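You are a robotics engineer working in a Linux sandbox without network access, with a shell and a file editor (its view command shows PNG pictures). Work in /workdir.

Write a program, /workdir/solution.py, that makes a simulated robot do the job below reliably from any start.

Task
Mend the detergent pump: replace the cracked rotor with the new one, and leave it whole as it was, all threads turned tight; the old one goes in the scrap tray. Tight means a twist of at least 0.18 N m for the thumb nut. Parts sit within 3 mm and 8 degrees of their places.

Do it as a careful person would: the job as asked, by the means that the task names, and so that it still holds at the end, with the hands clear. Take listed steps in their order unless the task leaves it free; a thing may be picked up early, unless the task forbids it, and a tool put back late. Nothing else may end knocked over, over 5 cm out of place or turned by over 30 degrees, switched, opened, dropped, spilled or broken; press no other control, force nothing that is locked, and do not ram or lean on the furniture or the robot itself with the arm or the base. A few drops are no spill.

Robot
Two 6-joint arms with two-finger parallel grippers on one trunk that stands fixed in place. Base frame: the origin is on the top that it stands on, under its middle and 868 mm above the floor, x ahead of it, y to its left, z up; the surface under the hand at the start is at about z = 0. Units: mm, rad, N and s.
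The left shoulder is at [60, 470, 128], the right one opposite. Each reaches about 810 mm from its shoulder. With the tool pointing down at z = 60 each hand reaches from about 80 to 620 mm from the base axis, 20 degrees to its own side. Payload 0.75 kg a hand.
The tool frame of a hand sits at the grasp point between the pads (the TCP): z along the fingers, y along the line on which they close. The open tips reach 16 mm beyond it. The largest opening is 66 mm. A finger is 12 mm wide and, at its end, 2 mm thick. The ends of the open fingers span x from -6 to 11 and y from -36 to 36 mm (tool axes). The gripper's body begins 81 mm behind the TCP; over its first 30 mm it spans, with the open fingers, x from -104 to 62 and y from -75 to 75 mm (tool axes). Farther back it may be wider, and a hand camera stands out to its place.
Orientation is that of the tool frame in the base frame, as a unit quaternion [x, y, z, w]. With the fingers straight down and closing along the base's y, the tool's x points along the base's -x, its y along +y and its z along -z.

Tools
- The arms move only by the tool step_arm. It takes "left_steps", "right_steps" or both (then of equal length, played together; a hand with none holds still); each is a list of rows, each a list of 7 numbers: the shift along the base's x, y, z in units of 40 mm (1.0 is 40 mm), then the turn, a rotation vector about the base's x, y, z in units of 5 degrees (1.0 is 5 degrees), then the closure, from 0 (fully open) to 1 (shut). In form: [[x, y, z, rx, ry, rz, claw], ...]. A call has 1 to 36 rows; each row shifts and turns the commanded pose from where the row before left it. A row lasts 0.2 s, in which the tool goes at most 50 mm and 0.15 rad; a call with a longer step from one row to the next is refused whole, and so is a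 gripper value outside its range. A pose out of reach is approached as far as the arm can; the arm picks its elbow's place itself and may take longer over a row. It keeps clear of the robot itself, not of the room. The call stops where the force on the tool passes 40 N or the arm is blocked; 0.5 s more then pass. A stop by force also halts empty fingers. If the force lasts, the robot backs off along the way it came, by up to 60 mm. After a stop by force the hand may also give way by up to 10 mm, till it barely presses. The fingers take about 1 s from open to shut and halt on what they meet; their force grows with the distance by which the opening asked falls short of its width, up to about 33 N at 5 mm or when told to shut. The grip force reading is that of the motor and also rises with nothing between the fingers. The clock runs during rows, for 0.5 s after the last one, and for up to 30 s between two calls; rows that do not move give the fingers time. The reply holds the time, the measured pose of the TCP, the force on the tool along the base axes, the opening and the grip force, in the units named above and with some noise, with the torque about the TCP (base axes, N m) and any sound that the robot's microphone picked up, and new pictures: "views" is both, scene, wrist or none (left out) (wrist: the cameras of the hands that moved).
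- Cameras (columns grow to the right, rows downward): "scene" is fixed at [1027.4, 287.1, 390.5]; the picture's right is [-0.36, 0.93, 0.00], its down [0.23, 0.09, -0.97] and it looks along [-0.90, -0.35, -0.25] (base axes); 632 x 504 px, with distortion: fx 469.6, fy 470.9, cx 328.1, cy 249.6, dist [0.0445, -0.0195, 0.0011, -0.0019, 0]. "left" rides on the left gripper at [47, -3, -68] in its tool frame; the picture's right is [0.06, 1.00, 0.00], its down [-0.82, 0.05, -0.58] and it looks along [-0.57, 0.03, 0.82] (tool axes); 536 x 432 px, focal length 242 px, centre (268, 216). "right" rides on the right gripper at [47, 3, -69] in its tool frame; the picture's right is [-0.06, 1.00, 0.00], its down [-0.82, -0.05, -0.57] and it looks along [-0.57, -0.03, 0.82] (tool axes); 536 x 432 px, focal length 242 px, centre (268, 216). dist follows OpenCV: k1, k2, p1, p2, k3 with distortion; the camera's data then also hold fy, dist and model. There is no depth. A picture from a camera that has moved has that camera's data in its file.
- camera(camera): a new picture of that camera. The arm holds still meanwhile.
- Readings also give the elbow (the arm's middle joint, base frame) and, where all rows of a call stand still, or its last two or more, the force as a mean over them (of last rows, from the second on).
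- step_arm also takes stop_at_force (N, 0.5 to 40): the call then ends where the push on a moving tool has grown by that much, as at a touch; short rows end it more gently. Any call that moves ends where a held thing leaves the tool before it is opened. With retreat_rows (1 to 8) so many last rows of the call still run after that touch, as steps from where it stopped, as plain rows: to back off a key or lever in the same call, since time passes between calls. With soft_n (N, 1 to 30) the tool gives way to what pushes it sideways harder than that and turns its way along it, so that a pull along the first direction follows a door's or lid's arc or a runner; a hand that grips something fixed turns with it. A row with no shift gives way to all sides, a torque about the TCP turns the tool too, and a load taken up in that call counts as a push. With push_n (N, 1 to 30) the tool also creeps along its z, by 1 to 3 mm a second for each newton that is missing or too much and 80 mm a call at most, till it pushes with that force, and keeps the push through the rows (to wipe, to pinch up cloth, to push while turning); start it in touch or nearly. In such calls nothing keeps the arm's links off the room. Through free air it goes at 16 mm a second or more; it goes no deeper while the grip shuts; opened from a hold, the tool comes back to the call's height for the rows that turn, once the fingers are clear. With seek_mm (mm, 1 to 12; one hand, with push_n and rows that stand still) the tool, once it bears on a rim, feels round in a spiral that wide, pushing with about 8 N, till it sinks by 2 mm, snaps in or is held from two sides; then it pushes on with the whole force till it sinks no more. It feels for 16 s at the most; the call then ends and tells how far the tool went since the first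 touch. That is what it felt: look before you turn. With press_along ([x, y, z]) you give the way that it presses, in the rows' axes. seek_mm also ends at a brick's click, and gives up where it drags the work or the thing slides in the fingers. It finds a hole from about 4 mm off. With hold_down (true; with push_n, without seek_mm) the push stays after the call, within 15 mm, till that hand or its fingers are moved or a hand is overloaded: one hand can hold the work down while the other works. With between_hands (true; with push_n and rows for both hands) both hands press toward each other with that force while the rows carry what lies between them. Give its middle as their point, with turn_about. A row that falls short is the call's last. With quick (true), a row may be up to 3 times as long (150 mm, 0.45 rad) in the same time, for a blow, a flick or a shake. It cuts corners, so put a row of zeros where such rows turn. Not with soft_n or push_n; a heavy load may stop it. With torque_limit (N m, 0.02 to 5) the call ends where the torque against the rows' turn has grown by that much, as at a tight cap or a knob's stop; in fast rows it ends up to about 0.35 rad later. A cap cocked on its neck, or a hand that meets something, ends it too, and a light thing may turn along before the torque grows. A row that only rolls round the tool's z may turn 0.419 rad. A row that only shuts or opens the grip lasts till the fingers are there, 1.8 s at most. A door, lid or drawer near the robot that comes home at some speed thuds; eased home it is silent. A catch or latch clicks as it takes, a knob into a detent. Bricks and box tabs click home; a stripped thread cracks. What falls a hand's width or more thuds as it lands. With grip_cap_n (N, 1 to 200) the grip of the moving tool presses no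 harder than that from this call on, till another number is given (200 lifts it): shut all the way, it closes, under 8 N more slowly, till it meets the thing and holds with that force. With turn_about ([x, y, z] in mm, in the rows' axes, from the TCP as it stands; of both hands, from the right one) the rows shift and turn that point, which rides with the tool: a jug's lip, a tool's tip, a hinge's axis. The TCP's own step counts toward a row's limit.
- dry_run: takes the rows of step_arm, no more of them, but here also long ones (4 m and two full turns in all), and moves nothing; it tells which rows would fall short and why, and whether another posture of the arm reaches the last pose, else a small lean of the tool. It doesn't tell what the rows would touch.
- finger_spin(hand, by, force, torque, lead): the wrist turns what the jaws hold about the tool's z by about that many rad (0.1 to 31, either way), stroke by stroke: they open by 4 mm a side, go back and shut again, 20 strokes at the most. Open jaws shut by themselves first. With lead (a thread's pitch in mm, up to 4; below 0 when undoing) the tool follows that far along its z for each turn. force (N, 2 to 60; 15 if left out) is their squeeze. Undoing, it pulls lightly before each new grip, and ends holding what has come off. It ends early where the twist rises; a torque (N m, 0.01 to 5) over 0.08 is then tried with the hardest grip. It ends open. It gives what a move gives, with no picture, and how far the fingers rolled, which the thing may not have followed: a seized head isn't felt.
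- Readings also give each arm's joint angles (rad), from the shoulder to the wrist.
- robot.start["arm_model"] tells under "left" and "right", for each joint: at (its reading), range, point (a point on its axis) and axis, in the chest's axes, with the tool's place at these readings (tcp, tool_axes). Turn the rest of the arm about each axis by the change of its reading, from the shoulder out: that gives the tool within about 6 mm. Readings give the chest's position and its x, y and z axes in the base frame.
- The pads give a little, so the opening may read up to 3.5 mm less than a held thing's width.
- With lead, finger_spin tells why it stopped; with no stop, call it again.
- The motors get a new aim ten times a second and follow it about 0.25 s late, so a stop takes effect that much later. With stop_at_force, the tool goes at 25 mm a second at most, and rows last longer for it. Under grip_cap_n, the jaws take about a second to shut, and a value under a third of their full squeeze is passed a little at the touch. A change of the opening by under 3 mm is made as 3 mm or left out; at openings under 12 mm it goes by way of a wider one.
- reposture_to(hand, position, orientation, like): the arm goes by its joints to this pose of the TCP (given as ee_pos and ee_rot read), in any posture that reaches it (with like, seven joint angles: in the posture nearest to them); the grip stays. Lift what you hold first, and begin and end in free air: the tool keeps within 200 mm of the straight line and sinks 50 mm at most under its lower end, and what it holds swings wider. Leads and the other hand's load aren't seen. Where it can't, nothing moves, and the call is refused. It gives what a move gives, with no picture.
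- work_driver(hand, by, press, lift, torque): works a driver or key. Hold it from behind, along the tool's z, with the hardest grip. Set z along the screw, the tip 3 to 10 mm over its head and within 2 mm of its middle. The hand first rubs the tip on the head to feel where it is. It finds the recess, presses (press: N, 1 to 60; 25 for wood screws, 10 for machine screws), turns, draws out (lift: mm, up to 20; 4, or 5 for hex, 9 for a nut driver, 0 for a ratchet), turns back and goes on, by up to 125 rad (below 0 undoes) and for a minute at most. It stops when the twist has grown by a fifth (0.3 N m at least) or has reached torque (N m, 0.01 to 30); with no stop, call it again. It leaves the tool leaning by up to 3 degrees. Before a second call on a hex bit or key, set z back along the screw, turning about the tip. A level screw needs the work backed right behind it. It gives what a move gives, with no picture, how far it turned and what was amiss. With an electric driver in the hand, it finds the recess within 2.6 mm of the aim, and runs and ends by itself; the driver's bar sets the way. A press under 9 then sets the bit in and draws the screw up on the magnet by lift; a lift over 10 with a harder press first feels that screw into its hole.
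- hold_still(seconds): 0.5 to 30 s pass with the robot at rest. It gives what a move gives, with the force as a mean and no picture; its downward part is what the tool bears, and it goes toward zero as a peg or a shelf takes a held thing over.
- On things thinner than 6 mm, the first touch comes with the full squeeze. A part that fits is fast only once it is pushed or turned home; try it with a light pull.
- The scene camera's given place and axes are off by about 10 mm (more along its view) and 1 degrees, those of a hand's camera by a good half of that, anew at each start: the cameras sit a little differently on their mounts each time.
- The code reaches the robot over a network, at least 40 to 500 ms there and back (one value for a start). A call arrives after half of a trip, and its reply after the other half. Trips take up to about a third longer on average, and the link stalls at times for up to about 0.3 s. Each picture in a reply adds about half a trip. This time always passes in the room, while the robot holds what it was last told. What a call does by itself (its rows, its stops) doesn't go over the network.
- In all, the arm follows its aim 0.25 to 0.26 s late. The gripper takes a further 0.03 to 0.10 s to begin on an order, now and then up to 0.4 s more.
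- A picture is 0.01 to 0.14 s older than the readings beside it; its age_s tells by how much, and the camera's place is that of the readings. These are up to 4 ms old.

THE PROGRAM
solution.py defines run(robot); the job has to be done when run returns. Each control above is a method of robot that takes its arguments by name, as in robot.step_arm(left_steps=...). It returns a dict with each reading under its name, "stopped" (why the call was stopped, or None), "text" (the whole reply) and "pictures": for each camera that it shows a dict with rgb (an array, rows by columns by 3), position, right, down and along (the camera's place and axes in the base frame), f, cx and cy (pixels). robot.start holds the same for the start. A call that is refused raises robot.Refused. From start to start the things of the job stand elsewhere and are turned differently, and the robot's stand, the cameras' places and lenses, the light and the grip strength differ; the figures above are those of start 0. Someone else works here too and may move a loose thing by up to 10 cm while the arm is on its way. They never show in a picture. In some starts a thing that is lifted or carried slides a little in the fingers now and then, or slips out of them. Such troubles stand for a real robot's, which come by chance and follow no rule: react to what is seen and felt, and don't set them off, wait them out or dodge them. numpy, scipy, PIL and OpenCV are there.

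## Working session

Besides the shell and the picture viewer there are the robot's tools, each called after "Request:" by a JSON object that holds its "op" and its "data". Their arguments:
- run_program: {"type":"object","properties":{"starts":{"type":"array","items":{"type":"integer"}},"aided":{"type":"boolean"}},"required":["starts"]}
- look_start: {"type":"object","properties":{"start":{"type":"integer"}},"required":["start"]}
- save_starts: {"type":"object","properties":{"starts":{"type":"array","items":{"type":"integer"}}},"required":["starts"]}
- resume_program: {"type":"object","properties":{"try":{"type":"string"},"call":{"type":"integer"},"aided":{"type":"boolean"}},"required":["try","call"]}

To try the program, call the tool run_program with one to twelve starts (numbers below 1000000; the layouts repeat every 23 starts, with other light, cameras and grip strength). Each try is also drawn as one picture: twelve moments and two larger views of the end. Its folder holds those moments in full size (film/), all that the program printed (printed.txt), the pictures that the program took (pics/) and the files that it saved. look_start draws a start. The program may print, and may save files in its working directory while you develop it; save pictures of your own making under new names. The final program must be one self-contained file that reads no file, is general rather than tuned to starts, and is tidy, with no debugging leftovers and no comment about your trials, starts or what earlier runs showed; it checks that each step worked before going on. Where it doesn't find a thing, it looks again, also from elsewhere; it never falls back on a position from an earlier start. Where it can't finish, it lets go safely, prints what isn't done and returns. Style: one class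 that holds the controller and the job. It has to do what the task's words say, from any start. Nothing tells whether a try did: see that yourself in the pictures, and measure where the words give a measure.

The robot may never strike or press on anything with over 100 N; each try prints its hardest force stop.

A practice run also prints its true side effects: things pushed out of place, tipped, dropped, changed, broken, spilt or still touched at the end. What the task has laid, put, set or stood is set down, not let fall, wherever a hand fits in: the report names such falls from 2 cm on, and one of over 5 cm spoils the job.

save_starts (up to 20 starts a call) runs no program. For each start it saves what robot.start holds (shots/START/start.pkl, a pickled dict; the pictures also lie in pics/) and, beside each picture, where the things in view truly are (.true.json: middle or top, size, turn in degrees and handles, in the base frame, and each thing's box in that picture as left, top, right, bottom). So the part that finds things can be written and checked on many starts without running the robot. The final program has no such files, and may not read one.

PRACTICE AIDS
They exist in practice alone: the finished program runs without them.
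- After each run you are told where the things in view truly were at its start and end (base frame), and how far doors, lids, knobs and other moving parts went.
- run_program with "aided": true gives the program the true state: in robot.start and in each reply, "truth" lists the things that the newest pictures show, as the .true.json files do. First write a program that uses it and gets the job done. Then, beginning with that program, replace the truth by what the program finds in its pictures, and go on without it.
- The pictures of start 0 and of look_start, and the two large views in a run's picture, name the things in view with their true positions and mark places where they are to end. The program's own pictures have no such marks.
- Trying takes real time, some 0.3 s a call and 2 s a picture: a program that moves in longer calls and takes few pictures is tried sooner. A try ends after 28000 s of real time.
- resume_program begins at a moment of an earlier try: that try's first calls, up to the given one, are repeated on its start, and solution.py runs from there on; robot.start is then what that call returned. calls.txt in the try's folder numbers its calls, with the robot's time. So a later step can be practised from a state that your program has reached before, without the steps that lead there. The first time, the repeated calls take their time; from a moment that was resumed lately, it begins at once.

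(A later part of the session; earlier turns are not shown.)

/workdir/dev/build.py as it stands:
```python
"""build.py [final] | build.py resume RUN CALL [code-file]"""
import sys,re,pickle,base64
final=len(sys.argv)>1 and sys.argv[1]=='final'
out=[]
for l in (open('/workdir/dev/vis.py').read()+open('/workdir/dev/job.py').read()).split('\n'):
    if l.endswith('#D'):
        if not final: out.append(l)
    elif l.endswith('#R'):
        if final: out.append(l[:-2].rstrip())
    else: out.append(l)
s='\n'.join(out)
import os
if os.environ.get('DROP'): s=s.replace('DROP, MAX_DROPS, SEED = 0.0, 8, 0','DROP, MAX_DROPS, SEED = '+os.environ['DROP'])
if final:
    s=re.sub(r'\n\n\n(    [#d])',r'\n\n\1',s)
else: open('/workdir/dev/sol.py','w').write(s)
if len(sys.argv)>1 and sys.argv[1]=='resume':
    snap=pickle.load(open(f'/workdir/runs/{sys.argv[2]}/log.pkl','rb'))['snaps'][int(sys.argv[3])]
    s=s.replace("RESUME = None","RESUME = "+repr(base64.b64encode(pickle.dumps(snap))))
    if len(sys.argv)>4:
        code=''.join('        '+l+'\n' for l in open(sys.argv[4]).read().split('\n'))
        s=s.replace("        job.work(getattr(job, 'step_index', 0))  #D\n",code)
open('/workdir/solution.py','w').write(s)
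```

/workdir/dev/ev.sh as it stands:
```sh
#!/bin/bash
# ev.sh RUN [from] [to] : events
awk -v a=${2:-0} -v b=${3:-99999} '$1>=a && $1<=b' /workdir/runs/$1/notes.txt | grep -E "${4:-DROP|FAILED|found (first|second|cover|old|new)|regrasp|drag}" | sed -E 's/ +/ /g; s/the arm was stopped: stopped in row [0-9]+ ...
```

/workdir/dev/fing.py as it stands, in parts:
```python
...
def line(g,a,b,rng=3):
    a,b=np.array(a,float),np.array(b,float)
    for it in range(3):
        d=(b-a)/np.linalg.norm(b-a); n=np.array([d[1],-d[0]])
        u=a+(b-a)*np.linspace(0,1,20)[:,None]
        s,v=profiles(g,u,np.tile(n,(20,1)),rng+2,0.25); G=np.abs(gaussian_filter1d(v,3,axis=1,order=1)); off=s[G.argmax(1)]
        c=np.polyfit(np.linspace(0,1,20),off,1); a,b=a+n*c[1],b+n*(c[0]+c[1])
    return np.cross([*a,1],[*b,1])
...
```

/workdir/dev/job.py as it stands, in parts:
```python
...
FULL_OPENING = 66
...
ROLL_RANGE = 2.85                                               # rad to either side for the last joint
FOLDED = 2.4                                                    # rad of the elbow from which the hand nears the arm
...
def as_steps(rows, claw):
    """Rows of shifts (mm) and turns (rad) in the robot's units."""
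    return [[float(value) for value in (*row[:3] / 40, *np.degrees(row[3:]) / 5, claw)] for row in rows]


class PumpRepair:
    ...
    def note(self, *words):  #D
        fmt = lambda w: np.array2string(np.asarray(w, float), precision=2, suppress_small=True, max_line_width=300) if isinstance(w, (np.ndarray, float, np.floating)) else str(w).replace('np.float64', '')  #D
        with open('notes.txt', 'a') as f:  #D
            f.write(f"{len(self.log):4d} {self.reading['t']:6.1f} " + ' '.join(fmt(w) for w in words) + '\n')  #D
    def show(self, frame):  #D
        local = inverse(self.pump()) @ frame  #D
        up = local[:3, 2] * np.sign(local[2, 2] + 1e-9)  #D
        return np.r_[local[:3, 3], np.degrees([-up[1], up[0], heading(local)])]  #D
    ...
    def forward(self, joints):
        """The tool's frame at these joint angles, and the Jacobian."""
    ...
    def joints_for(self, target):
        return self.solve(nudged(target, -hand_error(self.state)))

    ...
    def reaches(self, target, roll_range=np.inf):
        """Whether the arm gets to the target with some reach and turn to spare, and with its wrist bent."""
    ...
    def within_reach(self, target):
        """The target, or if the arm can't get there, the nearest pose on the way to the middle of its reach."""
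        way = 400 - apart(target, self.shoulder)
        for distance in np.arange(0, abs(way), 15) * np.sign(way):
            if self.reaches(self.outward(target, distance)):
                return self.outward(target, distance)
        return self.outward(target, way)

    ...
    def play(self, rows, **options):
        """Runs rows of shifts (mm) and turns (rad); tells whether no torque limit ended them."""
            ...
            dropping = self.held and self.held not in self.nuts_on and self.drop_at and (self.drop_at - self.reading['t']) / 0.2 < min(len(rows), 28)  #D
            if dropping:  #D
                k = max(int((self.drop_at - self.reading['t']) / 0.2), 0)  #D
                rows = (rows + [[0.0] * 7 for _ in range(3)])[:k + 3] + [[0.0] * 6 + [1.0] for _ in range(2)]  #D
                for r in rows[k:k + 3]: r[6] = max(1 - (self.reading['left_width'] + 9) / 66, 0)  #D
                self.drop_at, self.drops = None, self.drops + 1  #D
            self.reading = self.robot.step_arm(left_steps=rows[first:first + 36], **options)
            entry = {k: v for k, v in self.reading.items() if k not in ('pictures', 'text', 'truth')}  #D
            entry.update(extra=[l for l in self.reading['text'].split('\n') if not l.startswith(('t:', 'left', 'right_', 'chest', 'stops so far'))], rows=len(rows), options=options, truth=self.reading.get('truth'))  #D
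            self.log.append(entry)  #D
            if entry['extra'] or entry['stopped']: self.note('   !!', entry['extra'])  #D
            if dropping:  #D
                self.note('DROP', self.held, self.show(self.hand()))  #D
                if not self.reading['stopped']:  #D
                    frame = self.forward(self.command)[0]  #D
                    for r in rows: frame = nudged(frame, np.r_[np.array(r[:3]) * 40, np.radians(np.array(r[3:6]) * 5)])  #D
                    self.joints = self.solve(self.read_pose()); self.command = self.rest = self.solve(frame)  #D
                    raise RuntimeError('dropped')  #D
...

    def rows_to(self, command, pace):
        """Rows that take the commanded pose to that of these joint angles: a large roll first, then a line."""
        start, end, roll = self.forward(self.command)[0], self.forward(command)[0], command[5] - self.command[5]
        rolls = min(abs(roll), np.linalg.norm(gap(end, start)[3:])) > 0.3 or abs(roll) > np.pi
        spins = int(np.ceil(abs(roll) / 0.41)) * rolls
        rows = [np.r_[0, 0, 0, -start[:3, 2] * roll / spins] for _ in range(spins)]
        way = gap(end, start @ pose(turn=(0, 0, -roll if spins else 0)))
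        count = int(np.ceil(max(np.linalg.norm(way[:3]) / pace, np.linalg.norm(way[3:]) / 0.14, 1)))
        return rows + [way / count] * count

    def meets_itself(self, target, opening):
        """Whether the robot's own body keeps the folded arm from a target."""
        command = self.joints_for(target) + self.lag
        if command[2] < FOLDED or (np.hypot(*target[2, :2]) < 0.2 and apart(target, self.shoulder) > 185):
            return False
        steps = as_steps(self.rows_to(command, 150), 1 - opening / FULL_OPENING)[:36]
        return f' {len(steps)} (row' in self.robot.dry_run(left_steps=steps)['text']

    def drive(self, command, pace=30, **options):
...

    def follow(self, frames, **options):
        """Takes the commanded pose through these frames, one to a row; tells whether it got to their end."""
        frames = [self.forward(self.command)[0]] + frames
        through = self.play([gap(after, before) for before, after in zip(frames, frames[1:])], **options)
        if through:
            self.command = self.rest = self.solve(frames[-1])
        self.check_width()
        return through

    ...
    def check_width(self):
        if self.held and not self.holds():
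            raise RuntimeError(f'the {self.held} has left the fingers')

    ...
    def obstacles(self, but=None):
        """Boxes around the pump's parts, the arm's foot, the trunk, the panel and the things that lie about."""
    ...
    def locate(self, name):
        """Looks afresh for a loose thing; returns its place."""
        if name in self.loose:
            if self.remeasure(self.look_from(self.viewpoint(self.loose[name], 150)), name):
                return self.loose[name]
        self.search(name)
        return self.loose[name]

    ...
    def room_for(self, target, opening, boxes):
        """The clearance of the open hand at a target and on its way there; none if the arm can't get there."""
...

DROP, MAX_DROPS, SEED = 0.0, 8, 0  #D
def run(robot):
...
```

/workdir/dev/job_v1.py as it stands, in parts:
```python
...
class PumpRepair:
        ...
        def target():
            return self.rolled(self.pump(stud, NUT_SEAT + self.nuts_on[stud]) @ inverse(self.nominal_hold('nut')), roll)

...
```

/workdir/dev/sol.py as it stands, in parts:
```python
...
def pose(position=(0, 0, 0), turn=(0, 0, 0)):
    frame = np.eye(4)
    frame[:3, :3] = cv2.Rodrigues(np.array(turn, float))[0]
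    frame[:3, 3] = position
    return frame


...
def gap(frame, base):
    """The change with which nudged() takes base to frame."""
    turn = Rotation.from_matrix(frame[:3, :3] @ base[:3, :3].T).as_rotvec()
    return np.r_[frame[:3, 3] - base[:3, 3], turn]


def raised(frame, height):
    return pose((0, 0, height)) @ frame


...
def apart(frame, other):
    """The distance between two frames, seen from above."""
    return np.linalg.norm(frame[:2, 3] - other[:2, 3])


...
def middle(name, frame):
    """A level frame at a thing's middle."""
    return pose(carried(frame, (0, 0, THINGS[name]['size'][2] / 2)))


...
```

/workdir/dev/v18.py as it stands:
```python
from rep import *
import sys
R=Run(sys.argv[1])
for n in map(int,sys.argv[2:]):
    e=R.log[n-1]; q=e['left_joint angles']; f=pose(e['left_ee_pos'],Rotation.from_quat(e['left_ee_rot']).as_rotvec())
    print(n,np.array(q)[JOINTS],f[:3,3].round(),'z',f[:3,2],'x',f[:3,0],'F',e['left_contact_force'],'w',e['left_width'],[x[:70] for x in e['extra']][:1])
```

```bash
cd /workdir && grep "ROW" runs/033_start46/notes.txt | cut -c12-; tail -6 runs/033_start46/notes.txt; grep -E "^ +[0-9]+ +[0-9.]+ (0|6|3) (-0.78|-0.3|0|0.3|0.66) " runs/033_start46/notes.txt | cut -c12-400
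```

```text
 ROW 0 L1X-53 L1X-51 X-49 X-38 X-1 ok26 ok16 ok16 ok13
 ROW 1 L0X-48 L0X-49 X-51 X-49 X-23 X0 X0 X-14 X-20
 ROW 2 X-34 X-35 X-35 X-34 X-32 X-19 X-9 X-11 X-20
 ROW 3 X-12 X-14 X-16 X-17 X-16 X-17 X-16 X-16 X-12
 ROW 4 X12 X-5 X-24 X-32 X-33 X-34 X-32 X-36 X-34
 ROW 5 X51 X21 X-8 X-33 X-46 X-48 X-49 X-48 X-51
 ROW 6 L5X15 L5X19 L5X15 L5X-15 L5X-46 L5X-50 X-48 L1X-50 L1X-52
 ROW 7 L5X-5 X11 X-8 X-36 X-46 X-48 X-49 L0X-48 L0X-51
 ROW 8 X-6 X-10 X-24 X-30 X-35 X-35 X-35 X-33 X-35
 ROW 9 X-16 X-16 X-16 X-16 X-15 X-16 X-14 X-13 X-10
 ROW 10 X-33 X-34 X-34 X-34 X-34 X-16 X-3 X6 X24
 ROW 11 X-48 X-49 X-50 X-49 X-21 X4 X24 X41 X67
   2  600.9 [[-3.05  3.05]
 [-1.82  1.22]
 [ 0.03  3.11]
 [-3.05  3.05]
 [-1.83  2.2 ]
 [-3.05  3.05]]
 0 -0.78 [ 1.5  -2.24  3.16  0.    1.44  0.02] left hand would fall short: row 4, 5, 6 (row 4: the arm would meet the robot's body; short by 13.0 mm and 0.087 rad; no clear posture reaches the last pose from here)
 0 -0.3 [ 1.47 -1.01  2.98  0.02  0.87 -0.03] left hand would fall short: row 2, 3 (row 2: the arm would meet the robot's body; short by 8.0 mm and 0.017 rad; no clear posture reaches the last pose from here)
 0 0 [ 1.47 -0.62  2.81  0.02  0.94 -0.02] left hand would fall short: row 1 (row 1: the arm would meet the robot's body; short by 35.0 mm and 0.035 rad; no clear posture reaches the last pose from here; it does with the tool turned by [0.262, 0.017, 0.0] rad about the base axes)
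 0 0.3 [ 1.48 -0.3   2.65  0.01  1.09 -0.02] every row is in reach
 0 0.66 [ 1.48  0.04  2.46  0.01  1.29 -0.01] every row is in reach
 3 -0.78 [ 2.4  -0.08  2.69 -0.47  1.22  2.81] left hand would fall short: row 12, 13, 14, 15, 16, 17, 18, 19 (row 12: the arm would meet the robot's body; short by 8.0 mm and 0.105 rad; no clear posture reaches the last pose from here)
 3 -0.3 [ 1.96 -0.53  2.8  -0.3   1.02  2.22] left hand would fall short: row 9, 10, 11, 12, 13 (row 9: the arm would meet the robot's body; short by 4.0 mm and 0.035 rad; no clear posture reaches the last pose from here)
 3 0 [ 1.44 -0.63  2.82  0.02  0.95  1.52] left hand would fall short: row 5 (row 5: the arm would meet the robot's body; short by 69.0 mm and 0.052 rad; no clear posture reaches the last pose from here)
 3 0.3 [ 0.95 -0.49  2.8   0.32  1.02  0.84] left hand would fall short: row 6, 7, 8 (row 6: the arm would meet the robot's body; short by 26.0 mm and 0.14 rad; no clear posture reaches the last pose from here)
 3 0.66 [ 0.62 -0.15  2.71  0.46  1.16  0.39] left hand would fall short: row 5, 6, 7, 8, 9, 10 (row 5: the arm would meet the robot's body; short by 9.0 mm and 0.087 rad; no clear posture reaches the last pose from here)
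 6 -0.78 [1.48 0.11 2.42 0.01 1.38 3.13] left hand would fall short: row 9, 10, 11, 12, 13, 14 (row 9: joint 6 at its end (1 is at the shoulder); short by 16.0 mm and 0.105 rad; no clear posture reaches the last pose from here; it does with the tool turned by [0.017, -0.192, -0.175] rad about the base axes)
 6 -0.3 [ 1.48 -0.33  2.67  0.01  1.1   3.13] left hand would fall short: row 9, 10, 11 (row 9: joint 6 at its end (1 is at the shoulder); short by 28.0 mm and 0.07 rad; no clear posture reaches the last pose from here; it does with the tool turned by [-0.017, 0.244, 0.07] rad about the base axes)
 6 0 [ 1.47 -0.66  2.83  0.02  0.96  3.12] left hand would fall short: row 9 (row 9: joint 6 at its end (1 is at the shoulder); short by 98.0 mm and 0.07 rad; no clear posture reaches the last pose from here)
 6 0.3 [ 1.46 -1.06  2.99  0.02  0.91  3.11] left hand would fall short: row 10, 11 (row 10: the arm would meet the robot's body; short by 29.0 mm and 0.07 rad; no clear posture reaches the last pose from here)
 6 0.66 [ 1.52 -1.92  3.14 -0.01  1.25 -3.1 ] left hand would fall short: row 9, 10, 11, 12, 13 (row 9: joint 6 at its end (1 is at the shoulder); short by 16.0 mm and 0.105 rad; no clear posture reaches the last pose from here)
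```

```bash
cd /workdir && W=220 dev/ev.sh 031_start46 38 48 "." | cut -c1-220; cd dev; python3 v18.py 031_start46 42 43 44 45 46 47; python3 - <<'EOF'
import pickle
d=pickle.load(open('/workdir/runs/031_start46/log.pkl','rb'))
for n in (43,44,45,46): print(n,d['log'][n-1]['extra'],d['log'][n-1]['rows'])
EOF
```

```text
38 pump 72 0.7 err [1.4 0.2 1.1] [ 0.3 -0.7 -0.0] hand [-134.5 130.7 148.3 0.4 -0.0 -77.9]
38 remeasure new rotor [-137.3 141.8 8.0 31. -48.1 32.7] 38 0.8
38 pick new rotor [-137.3 141.8 8.0 31. -48.1 32.7] merit -443.4 room -16.3 hold up [-0.9 0. -0.3] hand lean 0.3
38 drag new rotor [-149.0 126.1 31.1 16.9 0.1 -89.6] [ -0. -35.] room 13.6 [([72.0, 355.0, 9.0], 123.0, 90)]
40 fingers 0 -> 0. 21.5
41 move [-149.0 126.1 121.0 16.9 0.1 -89.6] miss [1.4 2.0 0.2] [ 0.4 -0.0 0.7] lag [ -7.9 -6.1 27.7 1.8 -37.3 -5.0] F [0.7, 1.9, -1.4]
42 move [-149.0 126.1 56.1 16.9 0.1 -89.6] miss [0.0 3.7 9.2] [ 0.1 -0.0 0.0] lag [ -0.8 -5.1 26.7 2.2 -41.8 -5.7] F [1.0, -0.9, 0.9]
43 move [-149.0 126.1 56.1 16.9 0.1 -89.6] miss [-0.5 1.4 4.0] [ 0.2 -0.0 -0.3] lag [ 0.1 17.7 32.0 2.2 -72.0 -5.7] F [1.0, -0.5, 1.7]
44 move [-149.0 126.1 56.1 16.9 0.1 -89.6] miss [-0.0 0.0 1.1] [-0.1 -0.0 0.0] lag [ -2.9 25.9 35.3 2.2 -86.1 -5.7] F [-0.2, 0.8, 0.8]
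45 touch [-149.0 126.1 31.1 16.9 0.1 -89.6] 4 miss [-0.3 2.0 9.4] [-0.1 0.0 0.5] F [0.9, -1.2, 1.2]
46 touch [-148.8 91.1 31.1 16.9 0.1 -89.6] 4 miss [-1.4 0.2 6.6] [-0.3 0.0 0.5] F [-0.3, 2.2, 0.0]
47 move [-150.2 91.3 67.7 16.6 0.3 -89.1] miss [-0.6 -3.9 9.9] [-0.2 -0.0 0.5] lag [ -2.8 25. 35. 2.0 -60. -5.7] F [-0.2, 0.1, -0.3]
47 FAILED fit_rotor the new rotor lay too close to something else
42 [ 1.51 -0.42  2.6  -0.01  1.26 -0.06] [ 69. 350.  64.] z [-0.01  0.29 -0.96] x [0.   0.96 0.29] F [1.0, -0.9, 0.9] w 0.0 []
43 [ 1.51 -0.39  2.6  -0.01  1.23 -0.06] [ 68. 347.  59.] z [-0.01  0.29 -0.96] x [0.01 0.96 0.29] F [1.0, -0.5, 1.7] w 0.0 []
44 [ 1.51 -0.38  2.6  -0.01  1.22 -0.06] [ 69. 346.  56.] z [-0.01  0.29 -0.96] x [0.   0.96 0.29] F [-0.2, 0.8, 0.8] w 0.0 []
45 [ 1.51 -0.34  2.64 -0.    1.13 -0.05] [ 68. 348.  39.] z [-0.02  0.29 -0.96] x [-0.    0.96  0.29] F [0.9, -1.2, 1.2] w 0.0 []
46 [ 1.52 -0.2   2.53  0.    1.1  -0.04] [ 67. 311.  37.] z [-0.02  0.28 -0.96] x [-0.    0.96  0.28] F [-0.3, 2.2, 0.0] w 0.0 []
47 [ 1.52 -0.3   2.45  0.01  1.28 -0.03] [ 67. 307.  76.] z [-0.02  0.28 -0.96] x [-0.01  0.96  0.28] F [-0.2, 0.1, -0.3] w 0.0 []
43 [] 1
44 [] 1
45 [] 8
46 [] 11
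```

```bash
cd /workdir/dev && python3 - <<'EOF'
s=open('job.py').read()
def rep(a,b):
    global s
    assert s.count(a)==1,(s.count(a),a)
    s=s.replace(a,b)
rep('''        """Whether the robot's own body keeps the folded arm from a target."""
        command = self.joints_for(target) + self.lag
''','''        """Whether the robot's own body keeps the folded arm from a target, or from just beyond it."""
        command = self.joints_for(raised(target, -12)) + self.lag
''')
rep("entry.update(extra=[l for l in self.reading['text'].split('\\n') if not l.startswith(('t:', 'left', 'right_', 'chest', 'stops so far'))]","entry.update(extra=[l for l in self.reading['text'].split('\\n') if not l.startswith(('t:', 'left_', 'left:', 'right_', 'chest', 'stops so far'))]")
open('job.py','w').write(s)
EOF
cd /workdir; python3 dev/build.py resume 029_start46 379 dev/c1.txt && echo ok
```

```text
ok
```

Request:
{"op": "resume_program", "data": {"try": "029_start46", "call": 390, "aided": true}}

```text
start 46: the program ran to its end; ended at 788 s after 286 calls; force stops 0; side effects: none; picture: runs/034_start46/film.png
truly, at the start (base frame, mm): new rotor middle [182.0, 93.0, 14.0], turned -75.0 degrees; pump cover middle [220.0, 220.0, 69.0], turned -90.0 degrees; thumb nut middle [220.0, 262.0, 82.0], turned -90.0 degrees; thumb nut middle [220.0, 178.0, 82.0], turned -90.0 degrees; cracked rotor middle [220.0, 220.0, 64.0], turned -90.0 degrees; scrap tray top [190.0, 343.0, 4.0], turned -147.0 degrees; large wooden board middle [504.0, -413.0, 6.0], turned -90.0 degrees; fork middle [490.0, -271.0, 25.0], turned 68.0 degrees; fork middle [541.0, -252.0, 22.0], turned 144.0 degrees; scrap tray middle [190.0, 343.0, 13.0], turned -147.0 degrees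; belt switch middle [459.0, 385.0, 73.0], turned to 0.0 degrees (shut 0.0, open 50.0); green wash button middle [459.0, 329.0, 68.0], slid to -0.0 (shut 0.0, open 4.0); red stop button middle [459.0, 287.0, 68.0], slid to -0.0 (shut 0.0, open 4.0); main switch middle [459.0, 446.0, 73.0], turned to 0.0 degrees (shut 0.0, open 90.0)
truly, at the end (base frame, mm): new rotor middle [72.0, 355.0, 9.0], turned 123.0 degrees; pump cover middle [308.0, 84.0, 5.0], turned 0.0 degrees; thumb nut middle [308.0, 158.0, 8.0], turned 100.0 degrees; thumb nut middle [327.0, 219.0, 8.0], turned 18.0 degrees; cracked rotor middle [189.0, 345.0, 18.0], turned -57.0 degrees; scrap tray top [190.0, 343.0, 4.0], turned -147.0 degrees; scrap tray middle [190.0, 343.0, 13.0], turned -147.0 degrees; large wooden board middle [504.0, -413.0, 6.0], turned -90.0 degrees; fork middle [490.0, -271.0, 25.0], turned 68.0 degrees; fork middle [541.0, -252.0, 22.0], turned 144.0 degrees; green wash button middle [459.0, 329.0, 68.0], slid to -0.0 (shut 0.0, open 4.0); red stop button middle [459.0, 287.0, 68.0], slid to -0.0 (shut 0.0, open 4.0)
truly, parts that move: belt switch turns from 0 (shut) to 50 (open) degrees: 0 at the start, 0 to 0 on the way, 0 at the end; green wash button slides from 0 (shut) to 4 (open) mm: -0 at the start, -0 to -0 on the way, -0 at the end; red stop button slides from 0 (shut) to 4 (open) mm: -0 at the start, -0 to -0 on the way, -0 at the end; main switch turns from 0 (shut) to 90 (open) degrees: 0 at the start, 0 to 0 on the way, 0 at the end
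6 fit_rotor: the hand has no room at the new rotor
14 fit_rotor: the hand has no room at the new rotor
22 fit_rotor: the hand has no room at the new rotor
30 fit_rotor: the hand has no room at the new rotor
38 fit_rotor: the hand has no room at the new rotor
46 fit_rotor: the hand has no room at the new rotor
54 fit_rotor: the hand has no room at the new rotor
62 fit_rotor: the hand has no room at the new rotor
70 fit_rotor: the hand has no room at the new rotor
78 fit_rotor: the hand has no room at the new rotor
86 fit_rotor: the hand has no room at the new rotor
94 fit_rotor: the hand has no room at the new rotor
```

```bash
cd /workdir && W=200 dev/ev.sh 034_start46 0 120 "pick|drag|touch|!!|found" | cut -c1-220 | head -40
```

```text
1 !! ["left joints allow a turn about the tool's z of: [2.97, -2.97]"]
2 !! ["left joints allow a turn about the tool's z of: [2.97, -2.97]"]
3 !! ["left joints allow a turn about the tool's z of: [2.97, -2.97]"]
4 !! ["left joints allow a turn about the tool's z of: [2.97, -2.97]"]
5 !! ["left joints allow a turn about the tool's z of: [2.97, -2.97]"]
6 !! ["left joints allow a turn about the tool's z of: [2.97, -2.97]"]
6 pick new rotor [-137.5 141.7 8.3 31.1 -48.0 32.9] merit -434.7 room -16. hold up [-0.9 0. -0.3] hand lean 0.3
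6 drag new rotor [-139.9 128.7 29.3 13.6 23.8 -29.6] [-35. 0.] room -9.6 [([72.0, 355.0, 9.0], 123.0, 90)]
7 !! ["left joints allow a turn about the tool's z of: [2.97, -2.97]"]
8 !! ["left joints allow a turn about the tool's z of: [2.97, -2.97]"]
9 !! ["left joints allow a turn about the tool's z of: [2.97, -2.97]"]
10 !! ["left joints allow a turn about the tool's z of: [2.97, -2.97]"]
11 !! ["left joints allow a turn about the tool's z of: [2.97, -2.97]"]
12 !! ["left joints allow a turn about the tool's z of: [2.97, -2.97]"]
13 !! ["left joints allow a turn about the tool's z of: [2.97, -2.97]"]
14 !! ["left joints allow a turn about the tool's z of: [2.97, -2.97]"]
14 pick new rotor [-137.5 141.7 8.2 30.8 -48.2 32.5] merit -441.0 room -16.2 hold up [-0.9 0. -0.3] hand lean 0.3
14 drag new rotor [-139.9 128.9 29.3 13.6 23.8 -29.6] [17.5 30.3] room -9.7 [([72.0, 355.0, 9.0], 123.0, 90)]
15 !! ["left joints allow a turn about the tool's z of: [2.97, -2.97]"]
16 !! ["left joints allow a turn about the tool's z of: [2.97, -2.97]"]
17 !! ["left joints allow a turn about the tool's z of: [2.97, -2.97]"]
18 !! ["left joints allow a turn about the tool's z of: [2.97, -2.97]"]
19 !! ["left joints allow a turn about the tool's z of: [2.97, -2.97]"]
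20 !! ["left joints allow a turn about the tool's z of: [2.97, -2.97]"]
21 !! ["left joints allow a turn about the tool's z of: [2.97, -2.97]"]
22 !! ["left joints allow a turn about the tool's z of: [2.97, -2.97]"]
22 pick new rotor [-137.3 141.9 8.1 30.6 -48.3 32.3] merit -453.3 room -16.7 hold up [-0.9 0. -0.3] hand lean 0.3
22 drag new rotor [-139.8 129.1 29.3 13.6 23.8 -29.6] [17.5 30.3] room -9.9 [([72.0, 355.0, 9.0], 123.0, 90)]
23 !! ["left joints allow a turn about the tool's z of: [2.97, -2.97]"]
24 !! ["left joints allow a turn about the tool's z of: [2.97, -2.97]"]
25 !! ["left joints allow a turn about the tool's z of: [2.97, -2.97]"]
26 !! ["left joints allow a turn about the tool's z of: [2.97, -2.97]"]
27 !! ["left joints allow a turn about the tool's z of: [2.97, -2.97]"]
28 !! ["left joints allow a turn about the tool's z of: [2.97, -2.97]"]
29 !! ["left joints allow a turn about the tool's z of: [2.97, -2.97]"]
30 !! ["left joints allow a turn about the tool's z of: [2.97, -2.97]"]
30 pick new rotor [-137.5 141.9 8. 30.5 -48.4 32.2] merit -451.7 room -16.7 hold up [-0.9 0. -0.3] hand lean 0.3
30 drag new rotor [-140.0 129.1 29.3 13.6 23.8 -29.6] [17.5 30.3] room -10. [([72.0, 355.0, 9.0], 123.0, 90)]
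31 !! ["left joints allow a turn about the tool's z of: [2.97, -2.97]"]
32 !! ["left joints allow a turn about the tool's z of: [2.97, -2.97]"]
```

```bash
cd /workdir && sed -i "s/'left_', 'left:', 'right_'/'left_', 'left joints', 'right_'/" dev/job.py && cat > dev/c2.txt <<'EOF'
job.drop_at = None
name='new rotor'
place=job.locate(name); boxes=job.obstacles(but=name)
top = raised(middle(name, place), 8.3)
for yaw in (-120,-90,-60):
    for lean in (0.3,0.5,0.66,0.9):
        target=pose(top[:3,3],(0,0,np.radians(yaw))) @ pose(turn=(0, np.pi + lean, 0)) @ pose((-3.5, 0, -16))
        out=[]
        for dz in (0,-6,-12):
            q=job.joints_for(raised(target,dz))
            steps = as_steps(job.rows_to(q+job.lag, 150), 1)[:36]
            out.append(robot.dry_run(left_steps=steps)['text'].replace('\n',' ')[:120].replace('left hand would fall short','').replace("the arm would meet the robot's body",'BODY'))
        job.note('ROW',yaw,lean,job.reaches(target,ROLL_RANGE),job.room_for(target,0,boxes),out)
EOF
python3 dev/build.py resume 029_start46 379 dev/c2.txt && echo ok
```

```text
ok
```

Request:
{"op": "resume_program", "data": {"try": "029_start46", "call": 390}}

```text
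start 46: the program ran to its end; ended at 612 s after 46 calls; force stops 0; side effects: none; picture: runs/035_start46/film.png
truly, at the start (base frame, mm): new rotor middle [182.0, 93.0, 14.0], turned -75.0 degrees; pump cover middle [220.0, 220.0, 69.0], turned -90.0 degrees; thumb nut middle [220.0, 262.0, 82.0], turned -90.0 degrees; thumb nut middle [220.0, 178.0, 82.0], turned -90.0 degrees; cracked rotor middle [220.0, 220.0, 64.0], turned -90.0 degrees; scrap tray top [190.0, 343.0, 4.0], turned -147.0 degrees; large wooden board middle [504.0, -413.0, 6.0], turned -90.0 degrees; fork middle [490.0, -271.0, 25.0], turned 68.0 degrees; fork middle [541.0, -252.0, 22.0], turned 144.0 degrees; scrap tray middle [190.0, 343.0, 13.0], turned -147.0 degrees; belt switch middle [459.0, 385.0, 73.0], turned to 0.0 degrees (shut 0.0, open 50.0); green wash button middle [459.0, 329.0, 68.0], slid to -0.0 (shut 0.0, open 4.0); red stop button middle [459.0, 287.0, 68.0], slid to -0.0 (shut 0.0, open 4.0); main switch middle [459.0, 446.0, 73.0], turned to 0.0 degrees (shut 0.0, open 90.0)
truly, at the end (base frame, mm): new rotor middle [72.0, 355.0, 9.0], turned 123.0 degrees; pump cover middle [308.0, 84.0, 5.0], turned 0.0 degrees; thumb nut middle [308.0, 158.0, 8.0], turned 100.0 degrees; thumb nut middle [327.0, 219.0, 8.0], turned 18.0 degrees; cracked rotor middle [189.0, 345.0, 18.0], turned -57.0 degrees; scrap tray top [190.0, 343.0, 4.0], turned -147.0 degrees; scrap tray middle [190.0, 343.0, 13.0], turned -147.0 degrees; large wooden board middle [504.0, -413.0, 6.0], turned -90.0 degrees; fork middle [490.0, -271.0, 25.0], turned 68.0 degrees; fork middle [541.0, -252.0, 22.0], turned 144.0 degrees; green wash button middle [459.0, 329.0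, 68.0], slid to -0.0 (shut 0.0, open 4.0); red stop button middle [459.0, 287.0, 68.0], slid to -0.0 (shut 0.0, open 4.0)
truly, parts that move: belt switch turns from 0 (shut) to 50 (open) degrees: 0 at the start, 0 to 0 on the way, 0 at the end; green wash button slides from 0 (shut) to 4 (open) mm: -0 at the start, -0 to -0 on the way, -0 at the end; red stop button slides from 0 (shut) to 4 (open) mm: -0 at the start, -0 to -0 on the way, -0 at the end; main switch turns from 0 (shut) to 90 (open) degrees: 0 at the start, 0 to 0 on the way, 0 at the end
```

```bash
cd /workdir && grep "ROW" runs/035_start46/notes.txt | cut -c12-330
```

```text
 ROW -120 0.3 True -inf [': row 3, 4, 5 (row 3: BODY; short by 14.0 mm and 0.052 rad; no ', ': row 3, 4, 5 (row 3: BODY; short by 16.0 mm and 0.07 rad; no c', ': row 3, 4, 5, 6 (row 3: BODY; short by 18.0 mm and 0.105 rad; ']
 ROW -120 0.5 True -inf [': row 3, 4, 5, 6, 7 (row 3: BODY; short by 4.0 mm and 0.035 rad', ': row 3, 4, 5, 6, 7 (row 3: BODY; short by 7.0 mm and 0.052 rad', ': row 3, 4, 5, 6, 7 (row 3: BODY; short by 9.0 mm and 0.052 rad']
 ROW -120 0.66 True -inf [': row 3, 4, 5, 6, 7 (row 3: BODY; short by 5.0 mm and 0.035 rad', ': row 3, 4, 5, 6, 7 (row 3: BODY; short by 7.0 mm and 0.052 rad', ': row 3, 4, 5, 6, 7 (row 3: BODY; short by 10.0 mm and 0.07 rad']
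 ROW -120 0.9 True -11.87 [': row 4, 5, 6, 7, 8, 9 (row 4: BODY; short by 8.0 mm and 0.07 r', ': row 4, 5, 6, 7, 8, 9 (row 4: BODY; short by 11.0 mm and 0.087', ': row 4, 5, 6, 7, 8, 9 (row 4: BODY; short by 14.0 mm and 0.105']
 ROW -90 0.3 True 13.62 ['every row is in reach', 'every row is in reach', 'every row is in reach']
 ROW -90 0.5 True 13.12 ['every row is in reach', 'every row is in reach', 'every row is in reach']
 ROW -90 0.66 True 12.96 [': row 5 (row 5: BODY; short by 22.0 mm and 0.122 rad; another p', 'every row is in reach', 'every row is in reach']
 ROW -90 0.9 True -11.87 [': row 5, 6, 7 (row 5: BODY; short by 6.0 mm and 0.035 rad; anot', ': row 5, 6, 7 (row 5: BODY; short by 7.0 mm and 0.052 rad; anot', ': row 5, 6, 7 (row 5: BODY; short by 8.0 mm and 0.052 rad; anot']
 ROW -60 0.3 True -inf [': row 3, 4 (row 3: BODY; short by 16.0 mm and 0.052 rad; no cle', ': row 3, 4 (row 3: BODY; short by 19.0 mm and 0.07 rad; no clea', ': row 3, 4 (row 3: BODY; short by 25.0 mm and 0.087 rad; no cle']
 ROW -60 0.5 True -inf [': row 4, 5 (row 4: BODY; short by 17.0 mm and 0.087 rad; no cle', ': row 4, 5 (row 4: BODY; short by 19.0 mm and 0.087 rad; no cle', ': row 4, 5 (row 4: BODY; short by 20.0 mm and 0.087 rad; no cle']
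 ROW -60 0.66 True -22.48 [': row 4, 5, 6 (row 4: BODY; short by 6.0 mm and 0.035 rad; no c', ': row 4, 5, 6 (row 4: BODY; short by 7.0 mm and 0.035 rad; anot', ': row 4, 5, 6 (row 4: BODY; short by 10.0 mm and 0.052 rad; ano']
 ROW -60 0.9 True -25.5 [': row 4, 5, 6, 7 (row 4: BODY; short by 5.0 mm and 0.035 rad; a', ': row 4, 5, 6, 7 (row 4: BODY; short by 5.0 mm and 0.035 rad; a', ': row 4, 5, 6, 7 (row 4: BODY; short by 5.0 mm and 0.035 rad; a']
```

```bash
cd /workdir/dev && python3 - <<'EOF'
s=open('job.py').read()
def rep(a,b):
    global s
    assert s.count(a)==1,(s.count(a),a)
    s=s.replace(a,b)
old=s[s.index("    def rows_to(self"):s.index("    def follow(self")]
new='''    def rows_between(self, before, command, pace):
        """Rows that take the commanded pose from one set of joint angles to another: a large roll, then a line."""
        start, end, roll = self.forward(before)[0], self.forward(command)[0], command[5] - before[5]
        rolls = min(abs(roll), np.linalg.norm(gap(end, start)[3:])) > 0.3 or abs(roll) > np.pi
        spins = int(np.ceil(abs(roll) / 0.41)) * rolls
        rows = [np.r_[0, 0, 0, -start[:3, 2] * roll / spins] for _ in range(spins)]
        way = gap(end, start @ pose(turn=(0, 0, -roll if spins else 0)))
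        count = int(np.ceil(max(np.linalg.norm(way[:3]) / pace, np.linalg.norm(way[3:]) / 0.14, 1)))
        return rows + [way / count] * count

    def meets_itself(self, target, opening):
        """Whether the robot's own body keeps the folded arm from coming down to a target."""
        command = self.joints_for(target) + self.lag
        if command[2] < FOLDED or (np.hypot(*target[2, :2]) < 0.2 and apart(target, self.shoulder) > 185):
            return False
        above = self.joints_for(self.within_reach(raised(target, 70))) + self.lag
        rows = self.rows_between(self.command, above, 150) + self.rows_between(above, command, 150)
        steps = as_steps(rows, 1 - opening / FULL_OPENING)[:36]
        return f' {len(steps)} (row' in self.robot.dry_run(left_steps=steps)['text']

    def drive(self, command, pace=30, **options):
        self.play(self.rows_between(self.command, command, pace), **options)
        self.command = command
        self.check_width()

'''
s=s.replace(old,new)
rep("        return f' {len(steps)} (row' in self.robot.dry_run(left_steps=steps)['text']\n","        if DRY: self.note('dry', self.show(target), self.robot.dry_run(left_steps=steps)['text'][:200])  #D\n        return f' {len(steps)} (row' in self.robot.dry_run(left_steps=steps)['text']\n")
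rep("DROP, MAX_DROPS, SEED = 0.0, 8, 0  #D","DRY = False  #D\nDROP, MAX_DROPS, SEED = 0.0, 8, 0  #D")
open('job.py','w').write(s)
EOF
grep -n rows_to job.py; cd /workdir; printf 'job.drop_at = None; globals()["DRY"]=True; globals()["TRIES"]=4\njob.attempt(job.fit_rotor)' > dev/c1.txt; python3 dev/build.py resume 029_start46 379 dev/c1.txt && echo ok
```

```text
ok
```

Request:
{"op": "resume_program", "data": {"try": "029_start46", "call": 390}}

```text
start 46: the program ran to its end; ended at 676 s after 158 calls; force stops 0; side effects: none; picture: runs/036_start46/film.png
truly, at the start (base frame, mm): new rotor middle [182.0, 93.0, 14.0], turned -75.0 degrees; pump cover middle [220.0, 220.0, 69.0], turned -90.0 degrees; thumb nut middle [220.0, 262.0, 82.0], turned -90.0 degrees; thumb nut middle [220.0, 178.0, 82.0], turned -90.0 degrees; cracked rotor middle [220.0, 220.0, 64.0], turned -90.0 degrees; scrap tray top [190.0, 343.0, 4.0], turned -147.0 degrees; large wooden board middle [504.0, -413.0, 6.0], turned -90.0 degrees; fork middle [490.0, -271.0, 25.0], turned 68.0 degrees; fork middle [541.0, -252.0, 22.0], turned 144.0 degrees; scrap tray middle [190.0, 343.0, 13.0], turned -147.0 degrees; belt switch middle [459.0, 385.0, 73.0], turned to 0.0 degrees (shut 0.0, open 50.0); green wash button middle [459.0, 329.0, 68.0], slid to -0.0 (shut 0.0, open 4.0); red stop button middle [459.0, 287.0, 68.0], slid to -0.0 (shut 0.0, open 4.0); main switch middle [459.0, 446.0, 73.0], turned to 0.0 degrees (shut 0.0, open 90.0)
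truly, at the end (base frame, mm): new rotor middle [72.0, 355.0, 9.0], turned 123.0 degrees; pump cover middle [308.0, 84.0, 5.0], turned 0.0 degrees; thumb nut middle [308.0, 158.0, 8.0], turned 100.0 degrees; thumb nut middle [327.0, 219.0, 8.0], turned 18.0 degrees; cracked rotor middle [189.0, 345.0, 18.0], turned -57.0 degrees; scrap tray top [190.0, 343.0, 4.0], turned -147.0 degrees; scrap tray middle [190.0, 343.0, 13.0], turned -147.0 degrees; large wooden board middle [504.0, -413.0, 6.0], turned -90.0 degrees; fork middle [490.0, -271.0, 25.0], turned 68.0 degrees; fork middle [541.0, -252.0, 22.0], turned 144.0 degrees; green wash button middle [459.0, 329.0, 68.0], slid to -0.0 (shut 0.0, open 4.0); red stop button middle [459.0, 287.0, 68.0], slid to -0.0 (shut 0.0, open 4.0)
truly, parts that move: belt switch turns from 0 (shut) to 50 (open) degrees: 0 at the start, 0 to 0 on the way, 0 at the end; green wash button slides from 0 (shut) to 4 (open) mm: -0 at the start, -0 to -0 on the way, -0 at the end; red stop button slides from 0 (shut) to 4 (open) mm: -0 at the start, -0 to -0 on the way, -0 at the end; main switch turns from 0 (shut) to 90 (open) degrees: 0 at the start, 0 to 0 on the way, 0 at the end
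6 fit_rotor: the hand has no room at the new rotor
14 fit_rotor: the hand has no room at the new rotor
22 fit_rotor: the hand has no room at the new rotor
30 fit_rotor: the hand has no room at the new rotor
```

```bash
cd /workdir && W=250 dev/ev.sh 036_start46 0 30 "dry|pick|drag|touch|!!|found|move" | cut -c1-250 | head -50
```

```text
1 move [-91.6 6.0 220. -0. -0. -74.3] miss [-0.7 -0.5 -3.6] [ 1.0 0.1 -0.6] lag [ 2.2 4.9 23.2 -3.0 -38.9 -7.3] F [-0.2, 1.8, -0.6]
3 move [ 84.8 78.5 220. -0. -0. -34.9] miss [ 0.8 -4.2 -2.8] [ 0.3 0.0 -0.0] lag [ -0.6 -3.4 23.0 -2.0 -41.3 -3.3] F [-0.9, 0.3, -1.2]
5 move [-134.5 131.2 150. -0. -0. -77.9] miss [-0.4 -0.9 4.9] [-1.0 -0.1 -0.4] lag [ -8.5 -11.8 25.7 0.9 -38.4 -11.2 ] F [0.1, -0.4, 1.9]
6 dry [-162.5 125.7 16.4 19.0 -29.4 -147.0] left hand would fall short: row 7, 8, 9, 10 (row 7: the arm would meet the robot's body; short by 5.0 mm and 0.0 rad; no clear posture reaches the last pose from here)
6 dry [-161.7 126.2 17.2 14.8 -23. -147.0] left hand would fall short: row 8, 9, 10 (row 8: the arm would meet the robot's body; short by 12.0 mm and 0.17 rad; no clear posture reaches the last pose from here)
6 pick new rotor [-137.4 141.9 8.3 31.1 -48.1 32.9] merit -444.0 room -16.3 hold up [-0.9 0. -0.3] hand lean 0.3
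6 dry [-160.0 128.0 27.5 17.7 -30.3 -149.6] left hand would fall short: row 9, 10 (row 9: the arm would meet the robot's body; short by 10.0 mm and 0.15 rad; no clear posture reaches the last pose from here)
6 dry [-153.1 127.3 31.2 14.7 -8.3 -119.6] left hand would fall short: row 5, 6 (row 5: the arm would meet the robot's body; short by 6.0 mm and 0.02 rad; no clear posture reaches the last pose from here)
6 dry [-154.4 125.0 29.3 23.8 -13.6 -119.6] left hand would fall short: row 7, 8 (row 7: the arm would meet the robot's body; short by 7.0 mm and 0.12 rad; no clear posture reaches the last pose from here)
6 dry [-155.4 123.4 27.5 30.5 -17.3 -119.6] left hand would fall short: row 7, 8 (row 7: the arm would meet the robot's body; short by 8.0 mm and 0.1 rad; no clear posture reaches the last pose from here)
6 dry [-149.1 130.8 33.0 -0. -0. -89.6] left hand would fall short: row 3 (row 3: the arm would meet the robot's body; short by 68.0 mm and 0.0 rad; no clear posture reaches the last pose from here)
6 dry [-149.1 126.2 31.2 16.9 0.1 -89.6] left hand would fall short: row 4 (row 4: the arm would meet the robot's body; short by 68.0 mm and 0.0 rad; no clear posture reaches the last pose from here; it does with the tool turned by [0.0, 0.5
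6 dry [-149.1 123.6 29.3 27.4 0.1 -89.6] left hand would fall short: row 5 (row 5: the arm would meet the robot's body; short by 69.0 mm and 0.0 rad; no clear posture reaches the last pose from here; it does with the tool turned by [0.0, 0.2
6 dry [-149.1 121.7 27.5 35.1 0.2 -89.6] left hand would fall short: row 6 (row 6: the arm would meet the robot's body; short by 68.0 mm and 0.0 rad; another posture of the arm reaches the last pose)
6 dry [-145.1 127.3 31.2 14.6 8.5 -59.6] left hand would fall short: row 5 (row 5: the arm would meet the robot's body; short by 66.0 mm and 0.0 rad; no clear posture reaches the last pose from here)
6 dry [-143.7 125.0 29.3 23.7 13.8 -59.6] left hand would fall short: row 6 (row 6: the arm would meet the robot's body; short by 67.0 mm and 0.0 rad; no clear posture reaches the last pose from here)
6 dry [-109.6 146.7 29.3 13.6 23.8 -29.6] left hand would fall short: row 8 (row 8: the arm would meet the robot's body; short by 69.0 mm and 0.07 rad; no clear posture reaches the last pose from here)
6 dry [-170.0 111.3 29.3 13.6 23.8 -29.6] left hand would fall short: row 7, 8 (row 7: the arm would meet the robot's body; short by 9.0 mm and 0.07 rad; no clear posture reaches the last pose from here)
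6 dry [-157.1 98.6 29.3 13.6 23.8 -29.6] left hand would fall short: row 8 (row 8: the arm would meet the robot's body; short by 13.0 mm and 0.0 rad; no clear posture reaches the last pose from here; it does with the tool turned by [0.12, 0
6 dry [-139.6 94.0 29.3 13.6 23.8 -29.6] every row is in reach
6 drag new rotor [-139.8 129.0 29.3 13.6 23.8 -29.6] [ -0. -35.] room -9.8 []
7 move [-91.6 6.0 220. -0. -0. -74.3] miss [ 1.5 1. -2.0] [0.8 0.2 0.7] lag [-10.5 -3.1 32.0 0.1 -42.1 -8.9] F [-1.3, 1.4, -1.5]
9 move [ 84.8 78.5 220. -0. -0. -34.9] miss [ 2.0 1.3 -2.7 ] [ 0.3 0.3 -0.5] lag [ -6.1 -8.3 32.2 -0.2 -46.4 -12.6 ] F [-1.8, 1.9, -2.3]
11 move [-21.5 114.7 150. -0. -0. -44.2] miss [-2.3 0.9 1.6] [-0.4 -0.4 -0.3] lag [ -2.2 -13.4 31.9 0.6 -45.7 -2.7 ] F [1.8, -0.4, 0.6]
13 move [-135.1 130.9 150. -0. -0. -78.2] miss [ 1.5 -0.2 -0.6] [-0.4 -0.4 -0.1] lag [ -4.9 -2.4 28.0 0.4 -46.3 -1.8] F [0.2, -0.1, 0.2]
14 dry [-162.5 125.9 16.3 18.9 -29.6 -147.3] left hand would fall short: row 7, 8, 9, 10 (row 7: the arm would meet the robot's body; short by 6.0 mm and 0.07 rad; no clear posture reaches the last pose from here)
14 dry [-161.7 126.4 17.1 14.8 -23.2 -147.3] left hand would fall short: row 8, 9, 10 (row 8: the arm would meet the robot's body; short by 11.0 mm and 0.1 rad; no clear posture reaches the last pose from here)
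14 pick new rotor [-137.3 142.0 8.2 30.8 -48.2 32.6] merit -445.4 room -16.4 hold up [-0.9 0. -0.3] hand lean 0.3
14 dry [-160. 128.1 27.5 17.7 -30.3 -149.6] left hand would fall short: row 9, 10 (row 9: the arm would meet the robot's body; short by 9.0 mm and 0.15 rad; no clear posture reaches the last pose from here)
14 dry [-153.1 127.4 31.2 14.7 -8.3 -119.6] left hand would fall short: row 5, 6 (row 5: the arm would meet the robot's body; short by 5.0 mm and 0.02 rad; no clear posture reaches the last pose from here)
14 dry [-154.4 125.1 29.3 23.8 -13.6 -119.6] left hand would fall short: row 7, 8 (row 7: the arm would meet the robot's body; short by 7.0 mm and 0.15 rad; no clear posture reaches the last pose from here)
14 dry [-155.3 123.5 27.5 30.5 -17.3 -119.6] left hand would fall short: row 7, 8 (row 7: the arm would meet the robot's body; short by 8.0 mm and 0.1 rad; no clear posture reaches the last pose from here)
14 dry [-149.1 130.9 33.0 -0. -0. -89.6] left hand would fall short: row 3 (row 3: the arm would meet the robot's body; short by 59.0 mm and 0.0 rad; no clear posture reaches the last pose from here)
14 dry [-149.1 126.4 31.2 16.9 0.1 -89.6] left hand would fall short: row 4 (row 4: the arm would meet the robot's body; short by 61.0 mm and 0.0 rad; no clear posture reaches the last pose from here; it does with the tool turned by [0.0, 0.2
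14 dry [-149.0 123.7 29.3 27.4 0.1 -89.6] left hand would fall short: row 5 (row 5: the arm would meet the robot's body; short by 68.0 mm and 0.0 rad; another posture of the arm reaches the last pose)
14 dry [-149.0 121.9 27.5 35.1 0.2 -89.6] left hand would fall short: row 6 (row 6: the arm would meet the robot's body; short by 67.0 mm and 0.0 rad; another posture of the arm reaches the last pose)
14 dry [-145.0 127.5 31.2 14.6 8.5 -59.6] left hand would fall short: row 5 (row 5: the arm would meet the robot's body; short by 67.0 mm and 0.0 rad; no clear posture reaches the last pose from here)
14 dry [-143.7 125.2 29.3 23.7 13.8 -59.6] left hand would fall short: row 6 (row 6: the arm would meet the robot's body; short by 66.0 mm and 0.0 rad; no clear posture reaches the last pose from here)
14 dry [-109.6 146.8 29.3 13.6 23.8 -29.6] left hand would fall short: row 9 (row 9: the arm would meet the robot's body; short by 69.0 mm and 0.0 rad; no clear posture reaches the last pose from here)
14 dry [-170.0 111.4 29.3 13.6 23.8 -29.6] left hand would fall short: row 7, 8 (row 7: the arm would meet the robot's body; short by 8.0 mm and 0.0 rad; no clear posture reaches the last pose from here)
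14 dry [-157.1 98.7 29.3 13.6 23.8 -29.6] left hand would fall short: row 8 (row 8: the arm would meet the robot's body; short by 4.0 mm and 0.0 rad; another posture of the arm reaches the last pose)
14 dry [-139.6 94.1 29.3 13.6 23.8 -29.6] every row is in reach
14 drag new rotor [-139.8 129.1 29.3 13.6 23.8 -29.6] [ -0. -35.] room -9.9 []
15 move [-91.6 6.0 220. -0. -0. -74.3] miss [ 1.7 -2.5 -1.8] [0.7 0.4 0.9] lag [ -4.1 0.3 25.6 4.3 -41.5 0.0] F [-0.7, 1.6, -1.7]
17 move [ 84.8 78.5 220. -0. -0. -34.9] miss [-0.7 0.5 -0.8] [ 0.2 0.1 -0.4] lag [ 0.2 -11.2 31.7 1.7 -44.5 -5. ] F [-2.1, 1.0, -1.0]
19 move [-21.6 114.7 150. -0. -0. -44.3 ] miss [-0.7 -1.5 2.5] [-0.2 -0.1 -0.1] lag [ -0.5 -11.1 29.9 3.2 -45.2 -1.4] F [0.6, -0.2, -0.2]
21 move [-135.0 131.0 150. -0. -0. -78.1] miss [ 0.5 -1.7 -0.4] [-0.4 -0.0 -0.1] lag [ -5.0 -8.6 33.3 3.2 -47.9 -4.6] F [1.6, -1.4, 0.7]
22 dry [-162.5 126.0 16.2 18.6 -29.5 -147.6] left hand would fall short: row 7, 8, 9, 10 (row 7: the arm would meet the robot's body; short by 5.0 mm and 0.0 rad; no clear posture reaches the last pose from here)
22 dry [-161.7 126.5 17.0 14.5 -23.0 -147.6] left hand would fall short: row 8, 9, 10 (row 8: the arm would meet the robot's body; short by 11.0 mm and 0.1 rad; no clear posture reaches the last pose from here)
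22 pick new rotor [-137.2 142. 8.1 30.6 -48.4 32.3] merit -455.7 room -16.8 hold up [-0.9 0. -0.3] hand lean 0.3
```

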